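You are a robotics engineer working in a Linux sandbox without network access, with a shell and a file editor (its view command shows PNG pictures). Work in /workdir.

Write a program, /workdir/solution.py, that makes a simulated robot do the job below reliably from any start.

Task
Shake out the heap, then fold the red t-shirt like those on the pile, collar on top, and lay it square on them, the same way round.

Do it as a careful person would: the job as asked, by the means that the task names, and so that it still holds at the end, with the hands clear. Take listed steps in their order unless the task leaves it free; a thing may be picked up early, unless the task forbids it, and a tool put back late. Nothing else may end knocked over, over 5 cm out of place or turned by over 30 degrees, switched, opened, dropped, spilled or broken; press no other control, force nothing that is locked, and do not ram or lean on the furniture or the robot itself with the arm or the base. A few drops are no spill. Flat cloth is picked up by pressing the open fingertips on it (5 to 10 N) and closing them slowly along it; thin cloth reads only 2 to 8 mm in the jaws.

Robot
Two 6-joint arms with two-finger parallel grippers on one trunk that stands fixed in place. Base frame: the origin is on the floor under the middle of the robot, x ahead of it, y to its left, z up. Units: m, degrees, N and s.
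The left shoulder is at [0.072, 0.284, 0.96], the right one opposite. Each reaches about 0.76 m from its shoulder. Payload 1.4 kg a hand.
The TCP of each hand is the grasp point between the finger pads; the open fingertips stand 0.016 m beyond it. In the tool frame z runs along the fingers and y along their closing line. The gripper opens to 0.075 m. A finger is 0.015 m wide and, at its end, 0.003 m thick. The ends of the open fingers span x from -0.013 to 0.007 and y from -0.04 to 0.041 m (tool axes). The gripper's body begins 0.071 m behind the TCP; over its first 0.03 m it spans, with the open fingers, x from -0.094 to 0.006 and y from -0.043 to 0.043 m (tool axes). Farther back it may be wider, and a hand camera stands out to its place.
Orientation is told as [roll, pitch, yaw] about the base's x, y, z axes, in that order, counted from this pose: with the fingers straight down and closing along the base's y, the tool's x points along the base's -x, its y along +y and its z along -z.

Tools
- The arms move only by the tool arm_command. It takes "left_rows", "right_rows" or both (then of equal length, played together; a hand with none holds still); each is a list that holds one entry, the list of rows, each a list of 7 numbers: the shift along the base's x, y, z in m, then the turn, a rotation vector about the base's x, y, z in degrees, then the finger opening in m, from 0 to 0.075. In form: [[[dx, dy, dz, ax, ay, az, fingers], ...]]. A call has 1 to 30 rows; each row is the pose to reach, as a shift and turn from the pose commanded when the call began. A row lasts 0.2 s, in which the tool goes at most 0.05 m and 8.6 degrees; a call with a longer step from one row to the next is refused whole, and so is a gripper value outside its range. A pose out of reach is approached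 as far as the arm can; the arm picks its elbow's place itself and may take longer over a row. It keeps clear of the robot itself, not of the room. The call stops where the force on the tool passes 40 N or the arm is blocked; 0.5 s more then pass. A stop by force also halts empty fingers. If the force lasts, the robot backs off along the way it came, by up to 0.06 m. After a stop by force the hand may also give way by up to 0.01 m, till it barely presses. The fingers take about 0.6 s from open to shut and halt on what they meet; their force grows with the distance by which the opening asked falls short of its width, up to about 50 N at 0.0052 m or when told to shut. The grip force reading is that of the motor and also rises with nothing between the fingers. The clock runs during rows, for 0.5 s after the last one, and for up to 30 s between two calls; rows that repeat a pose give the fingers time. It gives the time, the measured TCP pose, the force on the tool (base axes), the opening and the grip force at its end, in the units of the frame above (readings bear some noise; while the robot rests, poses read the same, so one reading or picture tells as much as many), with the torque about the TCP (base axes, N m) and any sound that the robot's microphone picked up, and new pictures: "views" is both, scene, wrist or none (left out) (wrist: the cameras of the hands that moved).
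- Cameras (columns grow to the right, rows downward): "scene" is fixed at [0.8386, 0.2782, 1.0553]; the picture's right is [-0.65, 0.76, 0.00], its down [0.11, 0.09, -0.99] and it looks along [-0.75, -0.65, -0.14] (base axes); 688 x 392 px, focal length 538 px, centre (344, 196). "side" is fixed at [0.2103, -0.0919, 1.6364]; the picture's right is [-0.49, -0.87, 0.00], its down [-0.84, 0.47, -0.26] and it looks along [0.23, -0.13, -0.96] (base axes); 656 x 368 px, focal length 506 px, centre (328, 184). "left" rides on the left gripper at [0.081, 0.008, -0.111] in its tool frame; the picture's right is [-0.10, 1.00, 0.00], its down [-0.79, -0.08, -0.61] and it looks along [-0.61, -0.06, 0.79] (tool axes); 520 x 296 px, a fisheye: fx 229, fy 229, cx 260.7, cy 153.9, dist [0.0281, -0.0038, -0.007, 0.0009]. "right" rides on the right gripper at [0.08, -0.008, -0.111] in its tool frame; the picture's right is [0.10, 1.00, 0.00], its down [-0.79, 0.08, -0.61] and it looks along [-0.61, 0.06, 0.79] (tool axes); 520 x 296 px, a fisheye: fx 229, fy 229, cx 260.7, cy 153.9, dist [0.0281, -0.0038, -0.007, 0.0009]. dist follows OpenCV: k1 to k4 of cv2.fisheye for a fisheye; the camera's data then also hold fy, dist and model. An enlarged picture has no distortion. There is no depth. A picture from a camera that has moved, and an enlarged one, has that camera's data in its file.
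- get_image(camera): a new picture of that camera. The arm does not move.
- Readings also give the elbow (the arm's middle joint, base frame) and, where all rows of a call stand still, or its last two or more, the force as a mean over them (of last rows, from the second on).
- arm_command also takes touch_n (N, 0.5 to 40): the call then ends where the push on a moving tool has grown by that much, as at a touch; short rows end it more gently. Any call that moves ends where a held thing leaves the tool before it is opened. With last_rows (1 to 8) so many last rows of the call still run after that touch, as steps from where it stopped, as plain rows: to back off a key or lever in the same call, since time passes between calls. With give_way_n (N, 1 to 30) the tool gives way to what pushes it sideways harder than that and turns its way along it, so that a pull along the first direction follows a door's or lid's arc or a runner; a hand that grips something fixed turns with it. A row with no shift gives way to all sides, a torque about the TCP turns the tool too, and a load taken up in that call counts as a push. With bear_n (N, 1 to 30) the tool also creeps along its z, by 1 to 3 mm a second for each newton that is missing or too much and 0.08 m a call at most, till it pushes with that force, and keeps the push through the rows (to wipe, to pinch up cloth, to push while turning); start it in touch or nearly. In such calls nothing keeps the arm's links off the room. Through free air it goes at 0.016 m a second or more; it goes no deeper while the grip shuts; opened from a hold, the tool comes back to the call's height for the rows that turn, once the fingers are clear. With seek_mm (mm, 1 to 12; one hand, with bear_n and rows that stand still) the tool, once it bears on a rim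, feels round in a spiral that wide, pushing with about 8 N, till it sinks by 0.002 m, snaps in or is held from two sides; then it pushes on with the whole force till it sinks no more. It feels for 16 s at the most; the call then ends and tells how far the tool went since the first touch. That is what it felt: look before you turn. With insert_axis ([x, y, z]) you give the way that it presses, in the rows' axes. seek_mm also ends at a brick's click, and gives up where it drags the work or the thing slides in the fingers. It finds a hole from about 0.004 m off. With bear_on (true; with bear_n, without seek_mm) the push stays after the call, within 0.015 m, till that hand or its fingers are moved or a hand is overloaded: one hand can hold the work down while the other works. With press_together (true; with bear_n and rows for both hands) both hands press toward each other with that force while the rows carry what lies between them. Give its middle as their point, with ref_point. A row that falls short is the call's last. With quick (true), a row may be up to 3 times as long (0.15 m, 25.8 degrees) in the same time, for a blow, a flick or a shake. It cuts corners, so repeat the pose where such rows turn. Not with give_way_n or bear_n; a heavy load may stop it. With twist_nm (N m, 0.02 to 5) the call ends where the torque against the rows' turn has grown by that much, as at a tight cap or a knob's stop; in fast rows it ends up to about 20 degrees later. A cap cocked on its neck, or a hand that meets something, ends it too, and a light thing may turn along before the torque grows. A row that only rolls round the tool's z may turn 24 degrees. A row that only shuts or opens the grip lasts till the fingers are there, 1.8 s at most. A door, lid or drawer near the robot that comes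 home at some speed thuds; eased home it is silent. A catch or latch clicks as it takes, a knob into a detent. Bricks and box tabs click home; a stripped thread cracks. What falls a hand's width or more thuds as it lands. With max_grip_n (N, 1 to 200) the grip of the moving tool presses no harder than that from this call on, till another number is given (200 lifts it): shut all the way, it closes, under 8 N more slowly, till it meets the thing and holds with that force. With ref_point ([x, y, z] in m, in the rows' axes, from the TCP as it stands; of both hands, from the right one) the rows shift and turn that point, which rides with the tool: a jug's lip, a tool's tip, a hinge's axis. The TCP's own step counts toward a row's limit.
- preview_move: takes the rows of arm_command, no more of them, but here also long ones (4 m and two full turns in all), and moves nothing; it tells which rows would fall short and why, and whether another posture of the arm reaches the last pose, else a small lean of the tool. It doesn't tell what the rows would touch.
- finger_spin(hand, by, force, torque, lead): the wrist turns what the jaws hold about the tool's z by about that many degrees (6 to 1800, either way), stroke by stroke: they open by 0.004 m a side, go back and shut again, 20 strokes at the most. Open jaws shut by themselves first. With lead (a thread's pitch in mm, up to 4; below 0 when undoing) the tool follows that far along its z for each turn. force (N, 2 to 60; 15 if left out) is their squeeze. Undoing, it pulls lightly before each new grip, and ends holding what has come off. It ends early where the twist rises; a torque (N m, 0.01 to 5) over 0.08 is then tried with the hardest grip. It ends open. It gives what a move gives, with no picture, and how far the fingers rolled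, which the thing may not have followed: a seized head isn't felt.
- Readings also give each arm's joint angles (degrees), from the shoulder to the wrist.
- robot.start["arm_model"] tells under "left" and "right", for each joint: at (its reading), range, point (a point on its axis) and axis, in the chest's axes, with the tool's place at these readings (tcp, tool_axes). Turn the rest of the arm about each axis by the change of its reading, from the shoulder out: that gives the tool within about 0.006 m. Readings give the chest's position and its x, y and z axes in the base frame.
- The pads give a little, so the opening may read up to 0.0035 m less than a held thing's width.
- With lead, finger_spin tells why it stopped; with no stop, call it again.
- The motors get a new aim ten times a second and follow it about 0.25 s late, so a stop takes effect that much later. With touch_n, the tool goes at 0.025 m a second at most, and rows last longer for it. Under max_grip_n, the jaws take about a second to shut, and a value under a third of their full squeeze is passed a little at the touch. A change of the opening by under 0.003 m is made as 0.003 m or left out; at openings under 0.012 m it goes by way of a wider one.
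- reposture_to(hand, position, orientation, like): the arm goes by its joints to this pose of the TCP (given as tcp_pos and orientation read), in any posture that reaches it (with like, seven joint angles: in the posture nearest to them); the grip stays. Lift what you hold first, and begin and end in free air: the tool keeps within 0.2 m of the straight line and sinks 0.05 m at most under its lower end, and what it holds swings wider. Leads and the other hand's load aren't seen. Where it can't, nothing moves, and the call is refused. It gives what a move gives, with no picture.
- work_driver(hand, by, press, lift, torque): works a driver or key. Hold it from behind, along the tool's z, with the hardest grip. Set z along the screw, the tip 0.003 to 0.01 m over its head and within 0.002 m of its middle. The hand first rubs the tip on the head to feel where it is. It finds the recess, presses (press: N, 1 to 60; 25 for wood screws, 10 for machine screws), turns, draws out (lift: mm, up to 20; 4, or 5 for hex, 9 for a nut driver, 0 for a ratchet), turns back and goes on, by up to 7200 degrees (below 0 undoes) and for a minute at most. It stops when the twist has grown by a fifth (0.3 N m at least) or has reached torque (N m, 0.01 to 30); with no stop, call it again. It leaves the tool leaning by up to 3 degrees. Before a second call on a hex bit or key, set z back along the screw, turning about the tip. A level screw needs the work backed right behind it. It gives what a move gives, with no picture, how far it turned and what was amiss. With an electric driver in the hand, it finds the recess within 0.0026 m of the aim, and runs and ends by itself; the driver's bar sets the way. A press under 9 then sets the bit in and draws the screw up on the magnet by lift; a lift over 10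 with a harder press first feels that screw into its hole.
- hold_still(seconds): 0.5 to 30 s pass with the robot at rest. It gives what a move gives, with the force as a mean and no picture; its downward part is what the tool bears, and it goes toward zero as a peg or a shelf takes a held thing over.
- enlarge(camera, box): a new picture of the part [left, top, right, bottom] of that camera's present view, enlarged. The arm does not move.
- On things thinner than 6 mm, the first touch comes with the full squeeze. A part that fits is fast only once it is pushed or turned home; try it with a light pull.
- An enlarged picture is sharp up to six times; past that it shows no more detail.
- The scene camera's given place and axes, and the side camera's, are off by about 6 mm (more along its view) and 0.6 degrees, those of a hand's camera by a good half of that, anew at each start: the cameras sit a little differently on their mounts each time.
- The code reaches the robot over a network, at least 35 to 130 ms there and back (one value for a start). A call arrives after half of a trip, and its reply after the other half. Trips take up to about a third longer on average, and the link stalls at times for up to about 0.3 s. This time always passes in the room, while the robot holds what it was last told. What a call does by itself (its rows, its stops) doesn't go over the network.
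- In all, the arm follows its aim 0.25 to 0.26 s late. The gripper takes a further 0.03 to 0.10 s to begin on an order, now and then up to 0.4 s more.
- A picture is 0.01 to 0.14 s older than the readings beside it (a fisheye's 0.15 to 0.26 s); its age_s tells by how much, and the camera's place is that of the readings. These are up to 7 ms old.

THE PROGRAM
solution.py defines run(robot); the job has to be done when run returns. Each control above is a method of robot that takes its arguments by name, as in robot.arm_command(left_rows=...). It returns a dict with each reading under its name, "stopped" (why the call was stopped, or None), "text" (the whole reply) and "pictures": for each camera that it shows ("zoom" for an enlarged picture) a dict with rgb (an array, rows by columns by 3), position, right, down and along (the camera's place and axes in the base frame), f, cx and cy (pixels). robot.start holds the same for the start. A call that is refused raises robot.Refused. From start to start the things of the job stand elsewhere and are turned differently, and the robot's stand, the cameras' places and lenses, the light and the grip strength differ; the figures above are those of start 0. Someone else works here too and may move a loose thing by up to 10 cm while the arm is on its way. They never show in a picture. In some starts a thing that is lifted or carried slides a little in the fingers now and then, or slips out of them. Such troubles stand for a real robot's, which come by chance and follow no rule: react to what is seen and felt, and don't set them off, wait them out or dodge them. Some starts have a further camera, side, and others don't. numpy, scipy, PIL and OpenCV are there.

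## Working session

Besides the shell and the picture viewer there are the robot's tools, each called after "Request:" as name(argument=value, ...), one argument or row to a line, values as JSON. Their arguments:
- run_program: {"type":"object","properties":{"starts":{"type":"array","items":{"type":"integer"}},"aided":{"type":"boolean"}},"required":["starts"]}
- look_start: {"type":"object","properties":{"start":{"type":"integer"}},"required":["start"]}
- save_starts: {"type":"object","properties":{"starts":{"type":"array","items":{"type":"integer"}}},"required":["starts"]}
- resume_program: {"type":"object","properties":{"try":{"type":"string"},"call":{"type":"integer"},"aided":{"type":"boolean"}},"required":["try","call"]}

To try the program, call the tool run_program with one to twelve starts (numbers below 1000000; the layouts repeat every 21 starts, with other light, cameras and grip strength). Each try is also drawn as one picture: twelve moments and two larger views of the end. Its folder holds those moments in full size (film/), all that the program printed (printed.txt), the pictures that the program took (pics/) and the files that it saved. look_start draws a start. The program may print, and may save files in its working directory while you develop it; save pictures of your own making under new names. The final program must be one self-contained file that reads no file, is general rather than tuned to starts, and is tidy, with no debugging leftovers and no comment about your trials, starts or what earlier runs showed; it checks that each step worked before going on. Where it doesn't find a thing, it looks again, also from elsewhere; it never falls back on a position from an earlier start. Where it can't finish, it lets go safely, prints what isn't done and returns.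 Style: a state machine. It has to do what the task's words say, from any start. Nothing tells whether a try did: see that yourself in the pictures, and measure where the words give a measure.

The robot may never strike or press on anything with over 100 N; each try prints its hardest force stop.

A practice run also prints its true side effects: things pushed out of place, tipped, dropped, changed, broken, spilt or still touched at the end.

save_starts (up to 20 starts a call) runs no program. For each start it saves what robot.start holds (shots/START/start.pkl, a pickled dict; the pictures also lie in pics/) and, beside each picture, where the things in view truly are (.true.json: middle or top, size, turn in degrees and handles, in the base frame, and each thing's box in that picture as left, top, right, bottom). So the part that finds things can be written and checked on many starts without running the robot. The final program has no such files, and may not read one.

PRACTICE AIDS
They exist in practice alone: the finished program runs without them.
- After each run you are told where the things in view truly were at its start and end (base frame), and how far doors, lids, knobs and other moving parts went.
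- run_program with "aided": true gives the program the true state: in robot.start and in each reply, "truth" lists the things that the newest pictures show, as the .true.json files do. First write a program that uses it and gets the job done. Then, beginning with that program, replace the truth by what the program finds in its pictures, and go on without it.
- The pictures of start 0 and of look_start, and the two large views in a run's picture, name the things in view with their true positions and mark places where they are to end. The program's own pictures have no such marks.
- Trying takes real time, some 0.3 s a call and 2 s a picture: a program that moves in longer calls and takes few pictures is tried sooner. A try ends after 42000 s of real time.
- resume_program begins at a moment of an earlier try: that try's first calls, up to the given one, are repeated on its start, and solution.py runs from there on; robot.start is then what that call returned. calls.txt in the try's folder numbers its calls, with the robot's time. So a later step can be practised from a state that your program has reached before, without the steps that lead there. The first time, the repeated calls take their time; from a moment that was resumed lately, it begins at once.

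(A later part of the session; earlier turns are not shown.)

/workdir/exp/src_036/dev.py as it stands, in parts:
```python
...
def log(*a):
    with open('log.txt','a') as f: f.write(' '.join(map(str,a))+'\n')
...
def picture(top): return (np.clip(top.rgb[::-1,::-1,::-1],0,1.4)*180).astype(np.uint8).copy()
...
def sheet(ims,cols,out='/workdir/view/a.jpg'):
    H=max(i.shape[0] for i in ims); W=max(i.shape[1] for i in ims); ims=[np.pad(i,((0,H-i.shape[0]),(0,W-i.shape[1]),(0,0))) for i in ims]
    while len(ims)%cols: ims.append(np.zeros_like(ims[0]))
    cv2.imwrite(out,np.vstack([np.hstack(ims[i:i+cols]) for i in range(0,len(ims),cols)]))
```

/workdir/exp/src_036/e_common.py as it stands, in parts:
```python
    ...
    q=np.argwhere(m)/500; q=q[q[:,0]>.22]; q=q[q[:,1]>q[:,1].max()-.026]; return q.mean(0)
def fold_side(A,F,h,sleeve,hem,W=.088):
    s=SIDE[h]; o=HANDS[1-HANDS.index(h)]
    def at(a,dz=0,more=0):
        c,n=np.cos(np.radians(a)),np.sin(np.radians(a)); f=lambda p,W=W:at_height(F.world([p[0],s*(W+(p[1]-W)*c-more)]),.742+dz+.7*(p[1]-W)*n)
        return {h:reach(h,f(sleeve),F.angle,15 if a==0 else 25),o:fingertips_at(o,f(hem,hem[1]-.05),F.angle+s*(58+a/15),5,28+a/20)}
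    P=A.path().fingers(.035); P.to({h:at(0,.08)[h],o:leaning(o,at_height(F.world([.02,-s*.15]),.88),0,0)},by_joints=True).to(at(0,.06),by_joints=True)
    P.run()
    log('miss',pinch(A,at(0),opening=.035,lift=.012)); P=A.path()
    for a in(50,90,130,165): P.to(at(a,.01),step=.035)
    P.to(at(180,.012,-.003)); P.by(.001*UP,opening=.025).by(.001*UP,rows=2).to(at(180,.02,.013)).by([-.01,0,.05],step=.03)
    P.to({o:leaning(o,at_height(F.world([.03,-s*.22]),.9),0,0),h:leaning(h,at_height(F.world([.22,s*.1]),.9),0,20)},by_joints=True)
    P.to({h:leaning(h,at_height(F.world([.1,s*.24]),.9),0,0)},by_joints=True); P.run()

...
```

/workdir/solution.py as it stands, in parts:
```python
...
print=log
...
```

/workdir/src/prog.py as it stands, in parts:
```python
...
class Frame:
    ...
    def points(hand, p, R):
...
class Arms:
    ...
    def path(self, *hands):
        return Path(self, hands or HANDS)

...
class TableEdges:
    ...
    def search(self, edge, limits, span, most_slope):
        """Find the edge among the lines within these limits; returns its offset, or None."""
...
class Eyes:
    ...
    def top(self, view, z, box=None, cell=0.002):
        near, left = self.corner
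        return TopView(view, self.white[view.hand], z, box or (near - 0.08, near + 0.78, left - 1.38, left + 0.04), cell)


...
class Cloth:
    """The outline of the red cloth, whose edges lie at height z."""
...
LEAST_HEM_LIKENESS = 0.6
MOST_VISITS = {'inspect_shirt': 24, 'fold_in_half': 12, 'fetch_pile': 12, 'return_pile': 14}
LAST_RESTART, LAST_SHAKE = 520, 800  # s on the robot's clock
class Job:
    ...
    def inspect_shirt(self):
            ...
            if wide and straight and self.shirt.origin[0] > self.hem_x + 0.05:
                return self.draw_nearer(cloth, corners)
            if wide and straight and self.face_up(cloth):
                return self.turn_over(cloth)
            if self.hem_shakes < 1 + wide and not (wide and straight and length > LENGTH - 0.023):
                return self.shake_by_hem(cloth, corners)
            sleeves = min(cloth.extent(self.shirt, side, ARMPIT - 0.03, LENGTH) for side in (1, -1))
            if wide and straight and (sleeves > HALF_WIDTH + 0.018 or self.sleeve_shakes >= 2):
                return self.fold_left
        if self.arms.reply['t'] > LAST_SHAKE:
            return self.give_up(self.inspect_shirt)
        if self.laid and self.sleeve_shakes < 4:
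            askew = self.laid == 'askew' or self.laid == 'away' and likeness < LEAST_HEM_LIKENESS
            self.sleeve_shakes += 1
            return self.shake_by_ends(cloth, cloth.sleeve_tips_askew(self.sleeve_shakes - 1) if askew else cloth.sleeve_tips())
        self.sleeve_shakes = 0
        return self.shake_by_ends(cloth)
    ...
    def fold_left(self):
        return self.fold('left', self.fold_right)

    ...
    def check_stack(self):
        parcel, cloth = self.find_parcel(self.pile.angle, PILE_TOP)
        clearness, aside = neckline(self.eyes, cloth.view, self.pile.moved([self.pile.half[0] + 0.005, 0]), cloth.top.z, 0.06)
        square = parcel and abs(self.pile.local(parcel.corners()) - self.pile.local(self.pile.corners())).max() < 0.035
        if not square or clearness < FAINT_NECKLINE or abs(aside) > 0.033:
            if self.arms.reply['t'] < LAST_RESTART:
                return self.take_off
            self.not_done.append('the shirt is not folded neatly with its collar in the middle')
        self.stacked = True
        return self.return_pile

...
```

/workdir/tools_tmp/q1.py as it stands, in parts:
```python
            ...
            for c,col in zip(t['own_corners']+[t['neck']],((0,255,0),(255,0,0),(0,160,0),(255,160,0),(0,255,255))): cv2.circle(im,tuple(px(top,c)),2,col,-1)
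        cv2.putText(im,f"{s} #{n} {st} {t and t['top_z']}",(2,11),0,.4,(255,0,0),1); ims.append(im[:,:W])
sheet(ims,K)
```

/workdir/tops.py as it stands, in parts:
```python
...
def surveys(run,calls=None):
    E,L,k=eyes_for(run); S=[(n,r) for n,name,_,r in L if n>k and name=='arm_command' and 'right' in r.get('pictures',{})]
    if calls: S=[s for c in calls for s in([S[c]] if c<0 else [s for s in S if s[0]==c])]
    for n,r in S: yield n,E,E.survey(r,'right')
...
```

View /workdir/view/a.jpg

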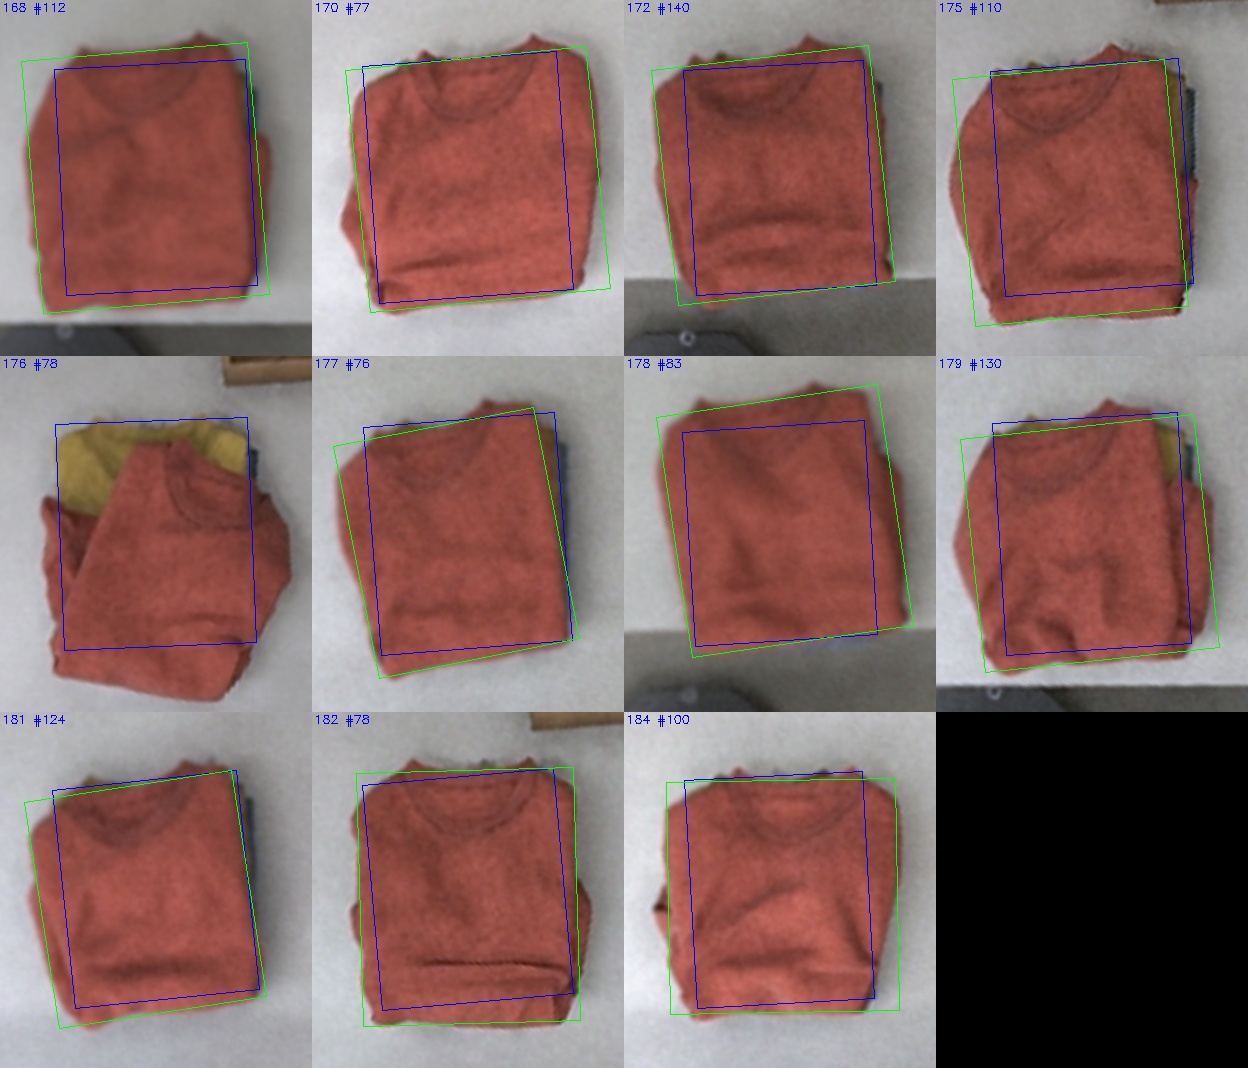

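View /workdir/runs/036_start168/film.png

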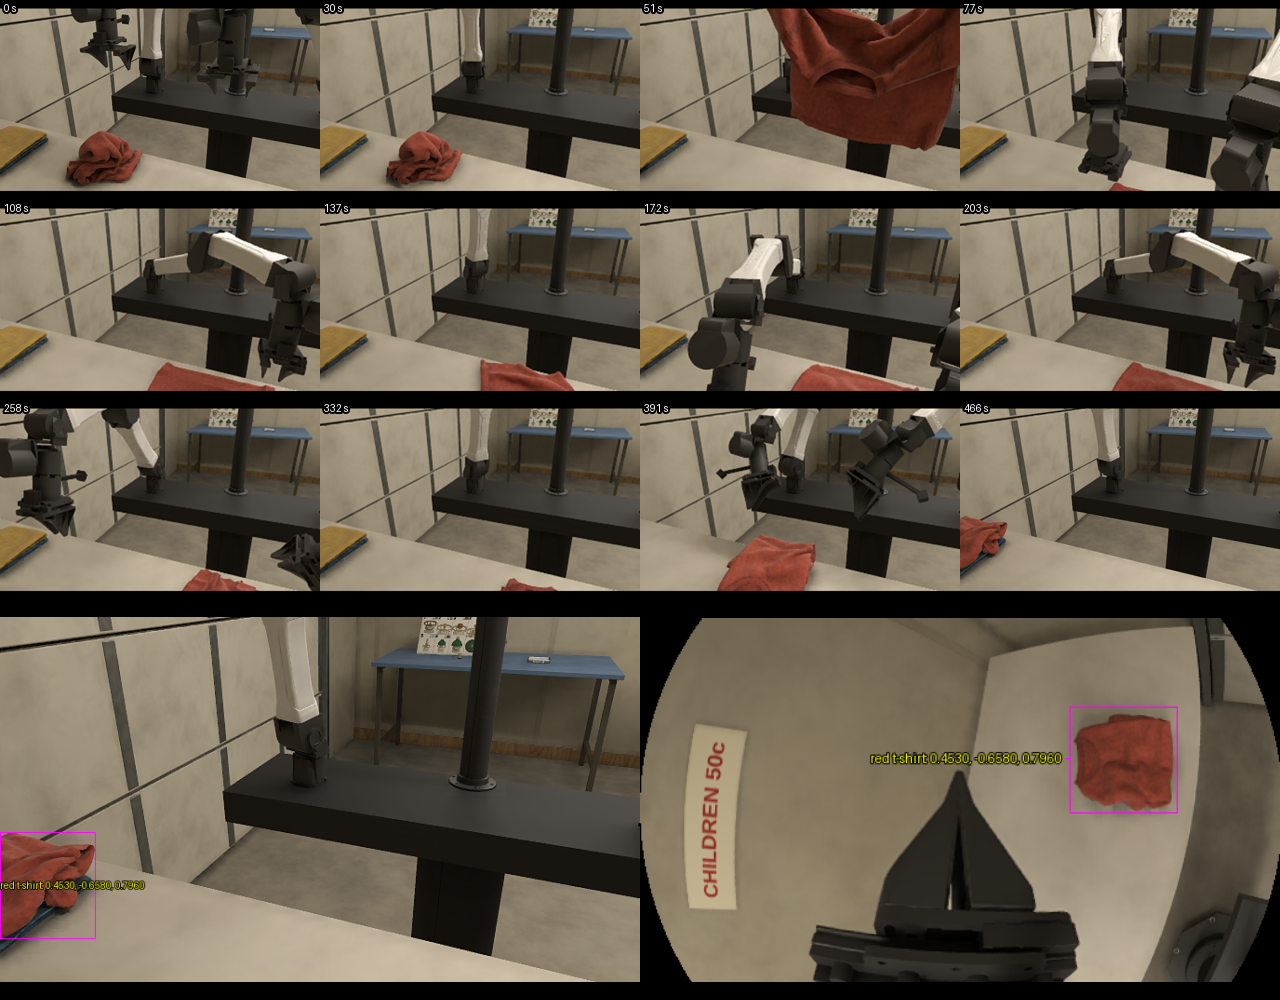

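```bash
cd /workdir && ls runs/036_start168 runs/036_start168/film; cat /tmp/e1.py; cat tops.py
```

```text
runs/036_start168:
calls.txt
film
film.png
log.txt
pics
printed.txt
rec.pkl
solution.py

runs/036_start168/film:
00_0s.png
01_30s.png
02_51s.png
03_77s.png
04_108s.png
05_137s.png
06_172s.png
07_203s.png
08_258s.png
09_332s.png
10_391s.png
11_466s.png
import sys; sys.path.insert(0,'/workdir')
from tops import *
ims=[]
run=sys.argv[1]
for s in sys.argv[2].split(','):
    R=f'{run}_start{s}'; txt=open(f'/workdir/runs/{R}/log.txt').read().split('\n'); calls={}; n=0; st=''
    for l in txt:
        if l.startswith('#'): n=int(l[1:].split()[0])
        if l.startswith('=='): st=l.split()[1]
        if ('find_parcel' in l or 'find_stack' in l or 'find_pile' in l): calls[n]=(st,l)
    keys=list(calls)
    sel=[k for k in keys if calls[k][0]=='turn_round'][:1]+[k for k in keys if calls[k][0]=='check_turn'][:1]+[k for k in keys if calls[k][0]=='fetch_pile'][-1:]+[k for k in keys if calls[k][0]=='check_stack'][-1:]+[k for k in keys if calls[k][0]=='return_pile'][-1:]
    row=[]
    for n,E,v in surveys(R,sel):
        m=re.search(r'Box\(\[\s*(\S+)\s+(\S+)',calls[n][1].split('->')[1]); x,y=(float(m[1]),float(m[2])) if m else (.45,-.2)
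        z=.755 if calls[n][0] in('turn_round','check_turn') else .78 if calls[n][0]=='fetch_pile' else .795
        im=picture(E.top(v,z,(x-.17,x+.17,y-.16,y+.16),.0012)); cv2.putText(im,f"{s} #{n} {calls[n][0]}",(2,11),0,.4,(255,0,0),1); row.append(im)
    ims+=row+[np.zeros_like(im)]*(5-len(row))
sheet(ims,5)
"""tops.py RUN[:calls] ... [-w half] : top views of the surveys around the red cloth -> view/a.jpg"""
import sys,os; sys.path.insert(0,'/workdir/src')
from dev import *
from prog import *
def eyes_for(run):
    E=Eyes(None); L=load(run)
    if L[0][3]['t']>1: B=load(os.environ.get('BASE','031')+run[3:]); E.calibrate(B[0][3]); E.calibrate(B[1][3]); return E,L,0
    E.calibrate(L[0][3]); k=0
    for n,_,kw,r in L[1:]:
        if not r.get('pictures'): continue
        ok=E.corner is not None; E.calibrate(r); k=n
        if ok: break
    return E,L,k
def surveys(run,calls=None):
    E,L,k=eyes_for(run); S=[(n,r) for n,name,_,r in L if n>k and name=='arm_command' and 'right' in r.get('pictures',{})]
    if calls: S=[s for c in calls for s in([S[c]] if c<0 else [s for s in S if s[0]==c])]
    for n,r in S: yield n,E,E.survey(r,'right')
if __name__=='__main__':
    a=sys.argv[1:]; o=dict(w=.3,c=6,z=CLOTH_Z,p=.0025)
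    while a[0].startswith('-'): o[a[0][1]]=float(a[1]); a=a[2:]
    ims=[]
    for spec in a:
        run,*c=spec.split(':')
        for n,E,v in surveys(run,c and [int(x) for x in c[0].split(',')]):
            cl=find_cloth(E,v); x,y=(cl.points.min(0)+cl.points.max(0))/2 if cl else (.5,0); w=o['w']
            im=picture(E.top(v,o['z'],(x-w,x+w,y-w,y+w),o['p'])); cv2.putText(im,f"{run.replace('_start',':')} #{n} {x:.2f},{y:.2f}",(2,11),0,.38,(255,0,0),1); ims.append(im)
    if os.path.exists('view/a.jpg'): os.remove('view/a.jpg')
    sheet(ims,int(o['c']))
```

```bash
cd /workdir && cat > /tmp/z1.py <<'E'
import sys,cv2,numpy as np
sys.path.insert(0,'/workdir')
from tops import *
run=sys.argv[1]; ims=[]
for s in sys.argv[2].split(','):
    R=f'{run}_start{s}'; txt=open(f'/workdir/runs/{R}/log.txt').read().split('\n'); n=0; st=''; calls=[]
    for l in txt:
        if l.startswith('#'): n=int(l[1:].split()[0])
        if l.startswith('=='): st=l.split()[1]
        if 'find_stack' in l or ('find_parcel' in l and st=='check_stack'):
            m=re.search(r'Box\(\[\s*(\S+)\s+(\S+)',l.split('->')[1])
            if m: calls.append((n,st,float(m[1]),float(m[2])))
    calls=[c for c in calls if c[1]=='return_pile'][:5]+[c for c in calls if c[1]=='finish']
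    row=[]
    for (n,st,x,y),(_,E,v) in zip(calls,surveys(R,[c[0] for c in calls])):
        im=picture(E.top(v,.795,(x-.16,x+.16,y-.16,y+.16),.0015)); cv2.putText(im,f"{s} #{n} {st}",(2,11),0,.4,(255,0,0),1); row.append(im)
    ims+=row+[np.zeros_like(im)]*(6-len(row))
sheet(ims,6)
E
python3 /tmp/z1.py 036 168,172,175,177,178
```

```text
(no output)
```

View /workdir/view/a.jpg

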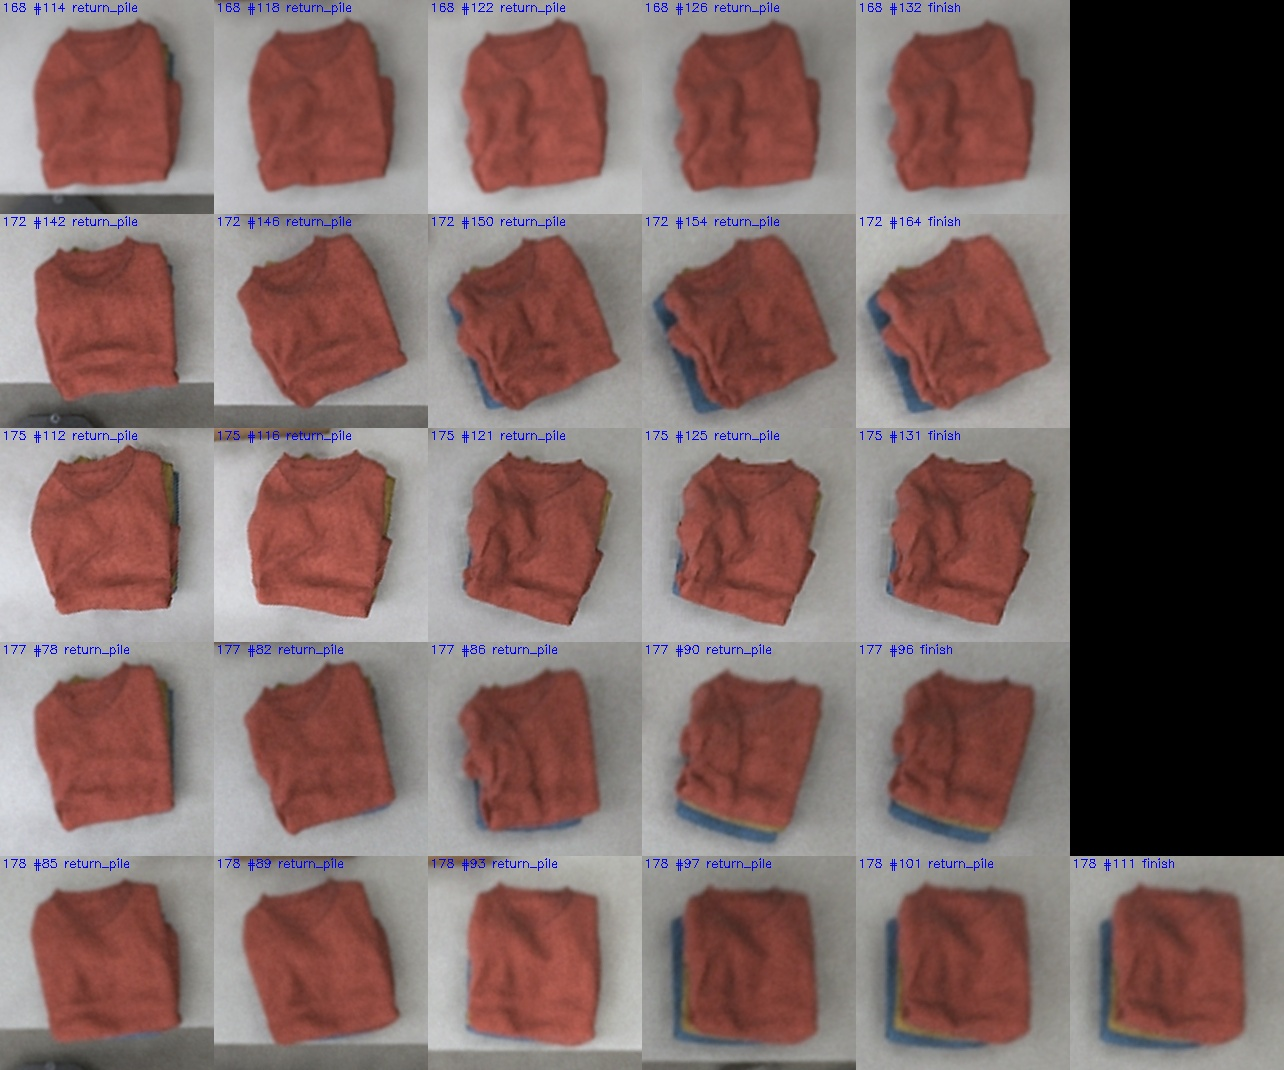

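```bash
cd /workdir && python3 /tmp/z1.py 036 179,181,182,184
```

```text
(no output)
```

View /workdir/view/a.jpg

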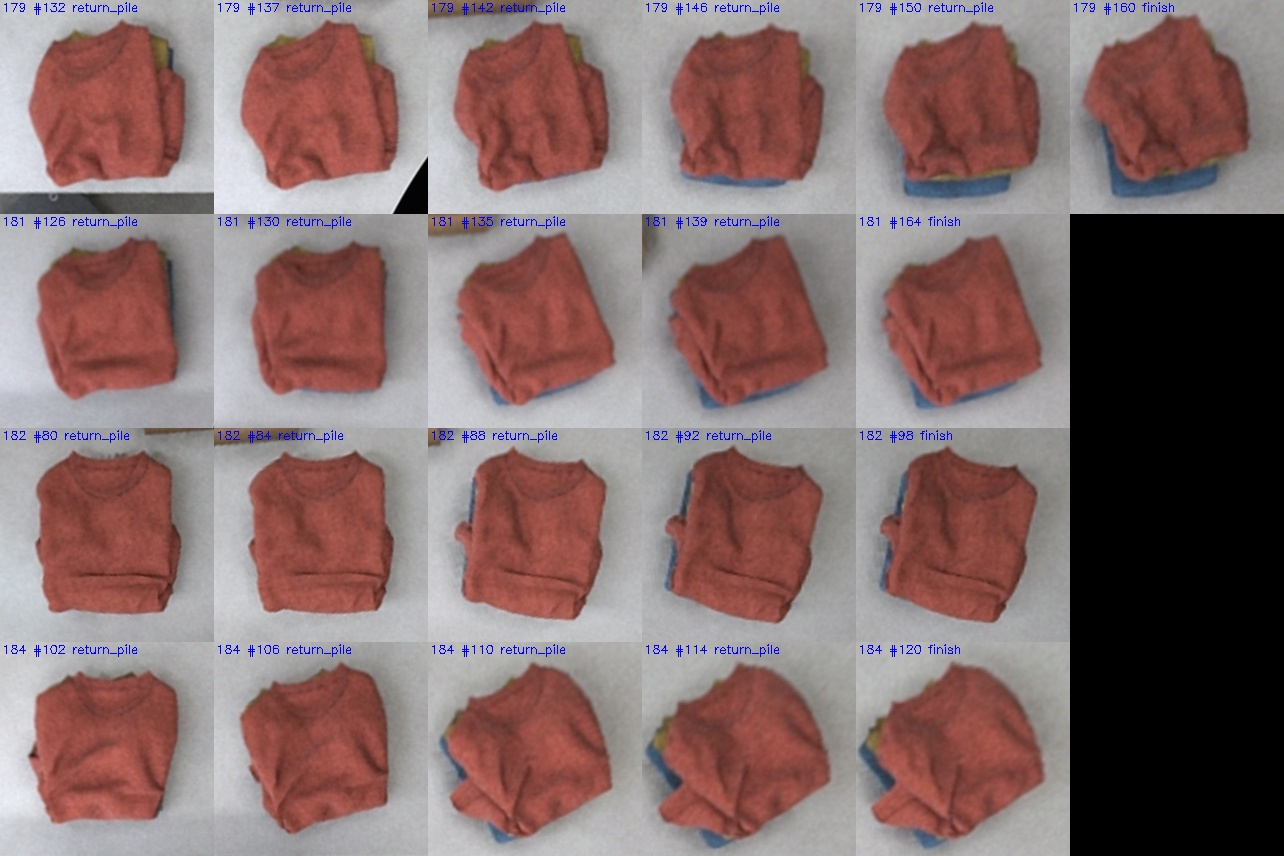

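```bash
cd /workdir && cat > /tmp/z2.py <<'E'
import sys,cv2,numpy as np
sys.path.insert(0,'/workdir')
from tops import *
run=sys.argv[1]; ims=[]
for s in sys.argv[2].split(','):
    R=f'{run}_start{s}'; txt=open(f'/workdir/runs/{R}/log.txt').read().split('\n'); n=0; st=''; calls={}
    for l in txt:
        if l.startswith('#'): n=int(l[1:].split()[0])
        if l.startswith('=='): st=l.split()[1]
        if st=='take_off': break
        if 'find_cloth' in l and st in('fold_left','fold_right','fold_in_half','turn_round','check_turn','check_stack'): calls[st]=n
        if 'widths' in l or 'find_parcel' in l or 'fold_side' in l: print(s,st,re.sub(r'<.*>','',l.strip())[:150])
    row=[]
    for st,(n,E,v) in zip(calls,surveys(R,list(calls.values()))):
        z={'turn_round':.76,'check_turn':.76,'check_stack':.797}.get(st,.75)
        c=Cloth(E,v,z); x,y=(c.points.min(0)+c.points.max(0))/2
        w=.27 if st=='fold_left' else .2 if st=='fold_right' else .13
        im=picture(E.top(v,z,(x-.24,x+.24,y-w,y+w),.0015)); cv2.putText(im,f"{s} #{n} {st}",(2,11),0,.4,(255,0,0),1); row.append(im[:320])
    ims.append(np.hstack(row))
sheet(ims,1)
E
python3 /tmp/z2.py 036 168,170,172,175
```

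```text
168 inspect_shirt > fold_side . . Frame([ 0.333 -0.004  1.075]) left {'left': array([0.312, 0.191]), 'right': array([0.022, 0.142])}
168 fold_left > fold_side . . Frame([ 0.332  0.016 -2.306]) left {'left': array([0.306, 0.156]), 'right': array([0.027, 0.141])}
168 fold_right > fold_side . . Frame([ 0.336  0.035 -4.792]) right {'right': array([0.309, 0.163]), 'left': array([0.019, 0.142])}
168 fold_in_half widths 1 [0.083, 0.081, 0.077, 0.075, 0.07, 0.064]
168 fold_in_half widths -1 [0.089, 0.098, 0.102, 0.102, 0.098, 0.093]
168 turn_round find_parcel  Box([ 0.525 -0.004 83.748] [0.167 0.215])
168 check_turn find_parcel  Box([0.483 0.017 0.317] [0.225 0.166])
168 stack find_parcel  Box([0.483 0.016 0.327] [0.225 0.166])
168 check_stack find_parcel  Box([ 0.437 -0.217  4.861] [0.228 0.204])
170 fold_left > fold_side . . Frame([0.3   0.009 2.851]) left {'left': array([0.328, 0.217]), 'right': array([0.028, 0.145])}
170 fold_right > fold_side . . Frame([0.283 0.017 3.498]) right {'right': array([0.313, 0.231]), 'left': array([0.019, 0.15 ])}
170 fold_in_half widths 1 [0.076, 0.081, 0.086, 0.087, 0.086, 0.085]
170 fold_in_half widths -1 [0.084, 0.088, 0.091, 0.092, 0.091, 0.09]
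170 turn_round find_parcel  Box([0.528 0.018 3.458] [0.206 0.171])
170 check_turn find_parcel  Box([0.463 0.004 5.009] [0.215 0.175])
170 stack find_parcel  Box([0.463 0.004 5.157] [0.215 0.175])
170 check_stack find_parcel  Box([ 0.432 -0.246  5.735] [0.219 0.217])
172 inspect_shirt > fold_side . . Frame([ 0.367  0.005 -0.154]) left {'left': array([0.304, 0.183]), 'right': array([0.023, 0.143])}
172 fold_left > fold_side . . Frame([ 0.365 -0.012  2.012]) left {'left': array([0.316, 0.189]), 'right': array([0.024, 0.147])}
172 fold_right > fold_side . . Frame([ 0.357 -0.007  2.378]) right {'right': array([0.309, 0.173]), 'left': array([0.023, 0.145])}
172 fold_in_half widths 1 [0.09, 0.095, 0.097, 0.097, 0.093, 0.089]
172 fold_in_half widths -1 [0.086, 0.087, 0.087, 0.084, 0.077, 0.073]
172 turn_round find_parcel  Box([0.529 0.001 3.548] [0.21 0.16])
172 check_turn find_parcel  Box([ 0.504  0.029 82.662] [0.169 0.216])
172 stack find_parcel  Box([ 0.503  0.03  82.813] [0.168 0.215])
172 check_stack find_parcel  Box([ 0.446 -0.217  6.483] [0.213 0.197])
175 inspect_shirt > fold_side . . Frame([ 0.31  -0.004 -0.611]) left {'left': array([0.321, 0.178]), 'right': array([0.023, 0.139])}
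175 fold_left > fold_side . . Frame([ 0.311 -0.006  5.615]) left {'left': array([0.333, 0.175]), 'right': array([0.026, 0.147])}
175 fold_right > fold_side . . Frame([0.295 0.016 2.817]) right {'right': array([0.335, 0.171]), 'left': array([0.024, 0.147])}
175 fold_in_half widths 1 [0.081, 0.085, 0.086, 0.086, 0.084, 0.083]
175 fold_in_half widths -1 [0.084, 0.086, 0.089, 0.09, 0.091, 0.093]
175 turn_round find_parcel  Box([ 0.525  0.005 90.694] [0.171 0.216])
175 check_turn find_parcel  Box([0.477 0.018 2.417] [0.224 0.17 ])
175 stack find_parcel  Box([0.477 0.018 2.44 ] [0.224 0.17 ])
175 check_stack find_parcel  Box([ 0.419 -0.206  5.366] [0.224 0.192])
```

View /workdir/view/a.jpg

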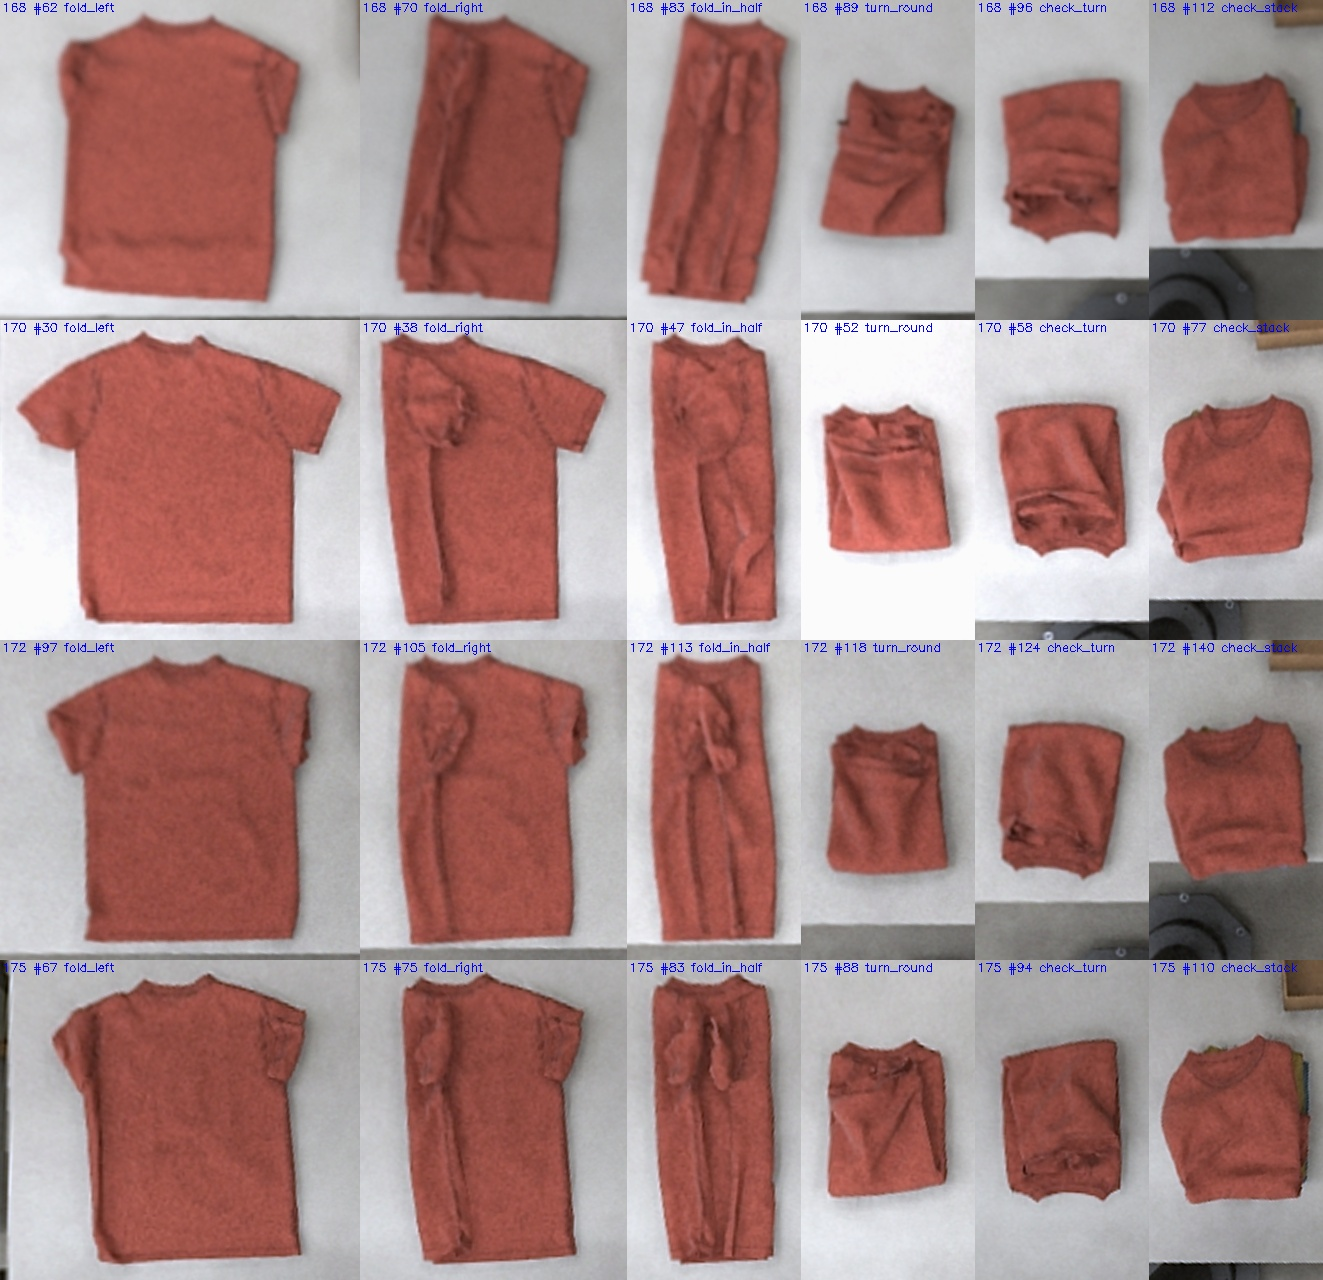

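```bash
cd /workdir && nproc; free -g | head -2; which gcc g++ cc clang tcc rustc go; python3 -c "import mujoco" 2>&1 | tail -1; python3 -c "import numba" 2>&1 | tail -1; python3 -V; pip list 2>/dev/null | head -30; for r in runs/02[246]_* runs/03[23]_*; do echo $r $(ls $r/pics 2>/dev/null | grep -c scene.png) $(ls $r/film 2>/dev/null | wc -l); done; for s in 168 170 172 175 176 177 178 179 181 182 184; do echo $s $(grep -E "^== (stack|check_stack)" runs/036_start$s/log.txt | awk '{print $6}' | head -2) : $(ls runs/036_start$s/film | sed 's/.*_//;s/s.png//' | tr '\n' ' '); done
```

```text
2
               total        used        free      shared  buff/cache   available
Mem:               3           0           3           0           0           3
ModuleNotFoundError: No module named 'numba'
Python 3.13.15
runs/022_start13 0 0
runs/024_start13 0 0
runs/026_start13 0 0
runs/032_start106 2 12
runs/033_start106 2 12
168 364 391 : 0 30 51 77 108 137 172 203 258 332 391 466
170 255 278 : 0 29 62 87 122 165 235 293 367 460 611 739
172 443 467 : 0 35 57 82 109 144 187 232 293 366 453 560
175 360 388 : 0 29 52 75 100 125 168 200 255 322 384 467
176 240 274 : 0 30 52 87 117 153 196 249 313 415 522 642
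177 250 277 : 0 24 45 63 81 102 136 167 206 246 308 349
178 281 305 : 0 27 52 75 94 121 153 194 235 281 363 415
179 417 462 : 0 30 52 77 108 139 177 226 292 372 465 566
181 396 419 : 0 29 52 77 104 136 184 236 298 377 471 567
182 244 274 : 0 25 43 68 86 112 140 168 200 253 300 349
184 319 352 : 0 30 51 76 97 124 148 192 233 301 356 426which: no gcc in (/usr/local/sbin:/usr/local/bin:/usr/sbin:/usr/bin:/sbin:/bin)
which: no g++ in (/usr/local/sbin:/usr/local/bin:/usr/sbin:/usr/bin:/sbin:/bin)
which: no cc in (/usr/local/sbin:/usr/local/bin:/usr/sbin:/usr/bin:/sbin:/bin)
which: no clang in (/usr/local/sbin:/usr/local/bin:/usr/sbin:/usr/bin:/sbin:/bin)
which: no tcc in (/usr/local/sbin:/usr/local/bin:/usr/sbin:/usr/bin:/sbin:/bin)
which: no rustc in (/usr/local/sbin:/usr/local/bin:/usr/sbin:/usr/bin:/sbin:/bin)
which: no go in (/usr/local/sbin:/usr/local/bin:/usr/sbin:/usr/bin:/sbin:/bin)
```

```bash
cd /workdir && python3 -c "import mujoco; print(mujoco.__version__)"; python3 -c "import scipy,numpy,cv2; print(scipy.__version__,numpy.__version__,cv2.__version__)"; ls runs/033_start106/pics | grep scene; ls runs/032_start106/pics | grep scene; grep -n "^==" runs/033_start106/log.txt; ls runs/033_start106/film
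```

```text
3.10.0
1.16.1 2.3.5 4.12.0
101_scene.json
101_scene.png
102_scene.json
102_scene.png
109_scene.json
109_scene.png
110_scene.json
110_scene.png
1:== fold_in_half call 0 t 154 min 0
16:== turn_round call 5 t 183 min 7
29:== check_turn call 11 t 213 min 20
34:== fetch_pile call 12 t 216 min 20
44:== fetch_pile call 17 t 230 min 21
52:== fetch_pile call 20 t 244 min 22
57:== stack call 21 t 249 min 22
105:== check_stack call 33 t 283 min 34
00_149s.png
01_161s.png
02_176s.png
03_186s.png
04_203s.png
05_216s.png
06_244s.png
07_259s.png
08_271s.png
09_272s.png
10_287s.png
11_293s.png
```

```bash
cd /workdir && python3 - <<'E'
import cv2,numpy as np
fs=['runs/033_start106/pics/101_scene.png','runs/033_start106/pics/102_scene.png','runs/033_start106/pics/109_scene.png','runs/033_start106/pics/110_scene.png','runs/033_start106/film/08_271s.png','runs/033_start106/film/09_272s.png']
ims=[cv2.imread(f) for f in fs]; print([i.shape for i in ims])
ims=[cv2.resize(i,(640,364)) for i in ims]
cv2.imwrite('view/a.jpg',np.vstack([np.hstack(ims[i:i+2]) for i in (0,2,4)]))
E
```

```text
[ WARN:0@0.043] global loadsave.cpp:275 findDecoder imread_('runs/033_start106/pics/109_scene.png'): can't open/read file: check file path/integrity
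[ WARN:0@0.043] global loadsave.cpp:275 findDecoder imread_('runs/033_start106/pics/110_scene.png'): can't open/read file: check file path/integrity
Traceback (most recent call last):
  File "<stdin>", line 3, in <module>
AttributeError: 'NoneType' object has no attribute 'shape'
```

View /workdir/view/a.jpg

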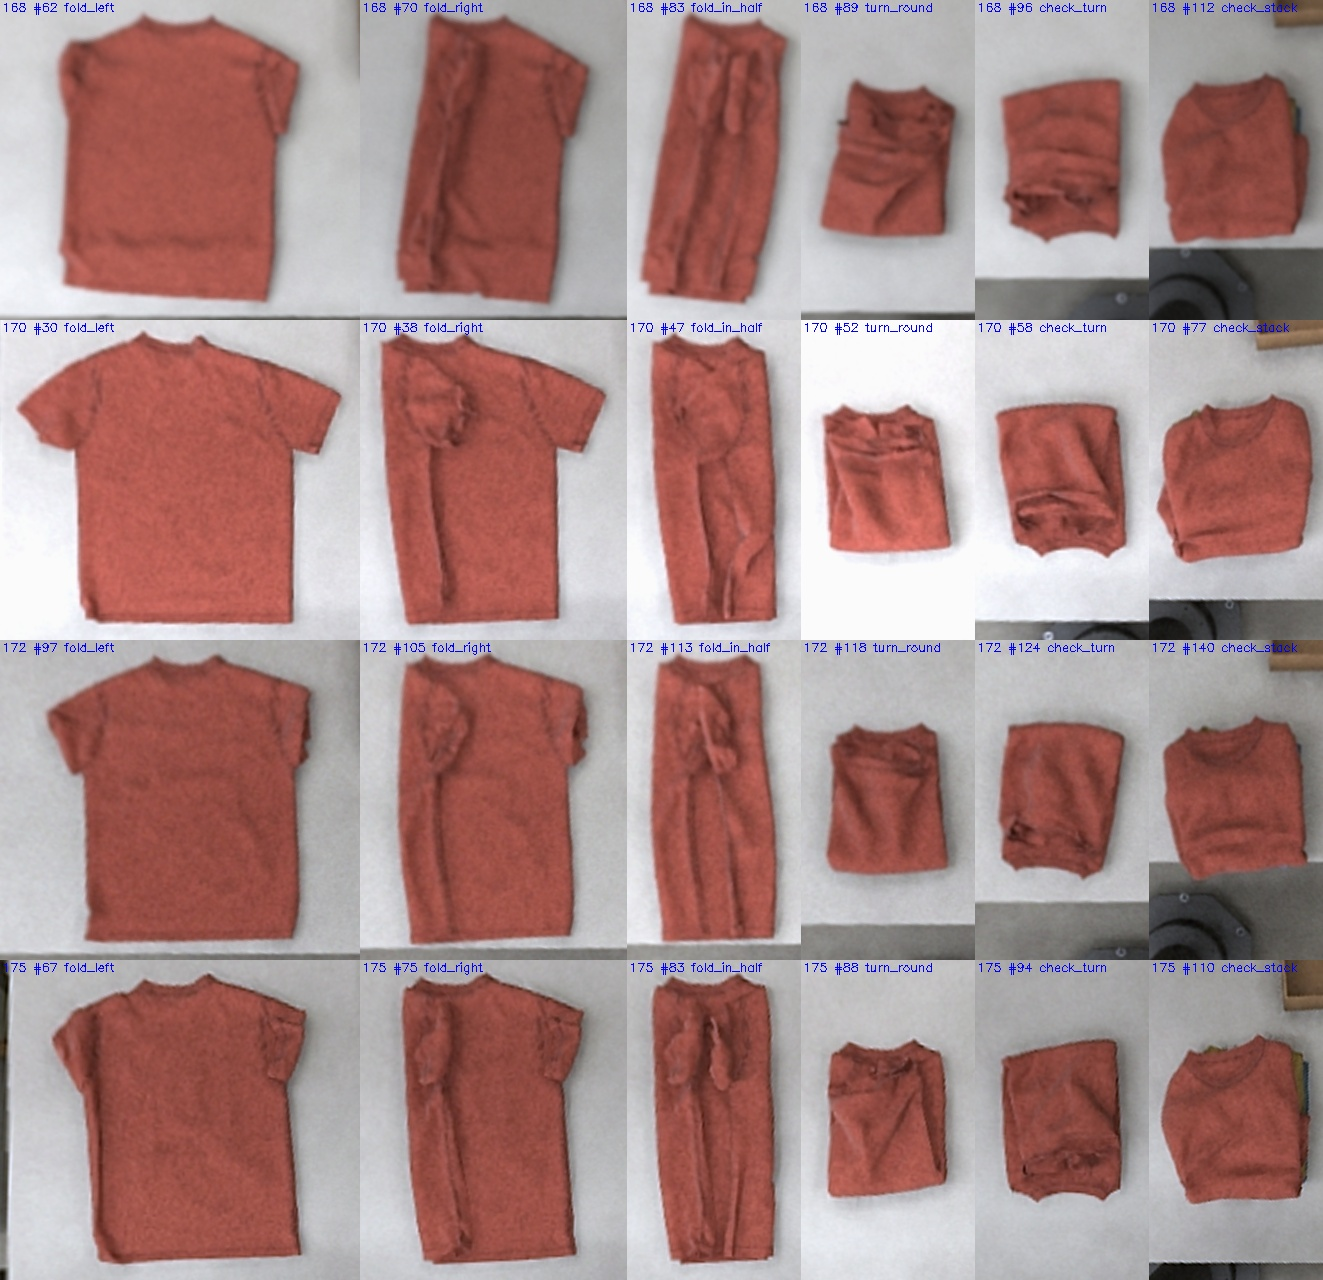

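```bash
cd /workdir && python3 - <<'E'
import cv2,numpy as np
fs=['runs/032_start106/pics/101_scene.png','runs/032_start106/pics/102_scene.png','runs/033_start106/pics/109_scene.png','runs/033_start106/pics/110_scene.png','runs/033_start106/film/08_271s.png','runs/033_start106/film/09_272s.png']
import glob
fs=sorted(glob.glob('runs/03[23]_start106/pics/*scene.png'))+fs[4:]; print(fs)
ims=[cv2.imread(f) for f in fs]
ims=[cv2.resize(i,(640,364)) for i in ims]
cv2.imwrite('view/b.jpg',np.vstack([np.hstack(ims[i:i+2]) for i in (0,2,4)]))
E
```

```text
['runs/032_start106/pics/109_scene.png', 'runs/032_start106/pics/110_scene.png', 'runs/033_start106/pics/101_scene.png', 'runs/033_start106/pics/102_scene.png', 'runs/033_start106/film/08_271s.png', 'runs/033_start106/film/09_272s.png']
```

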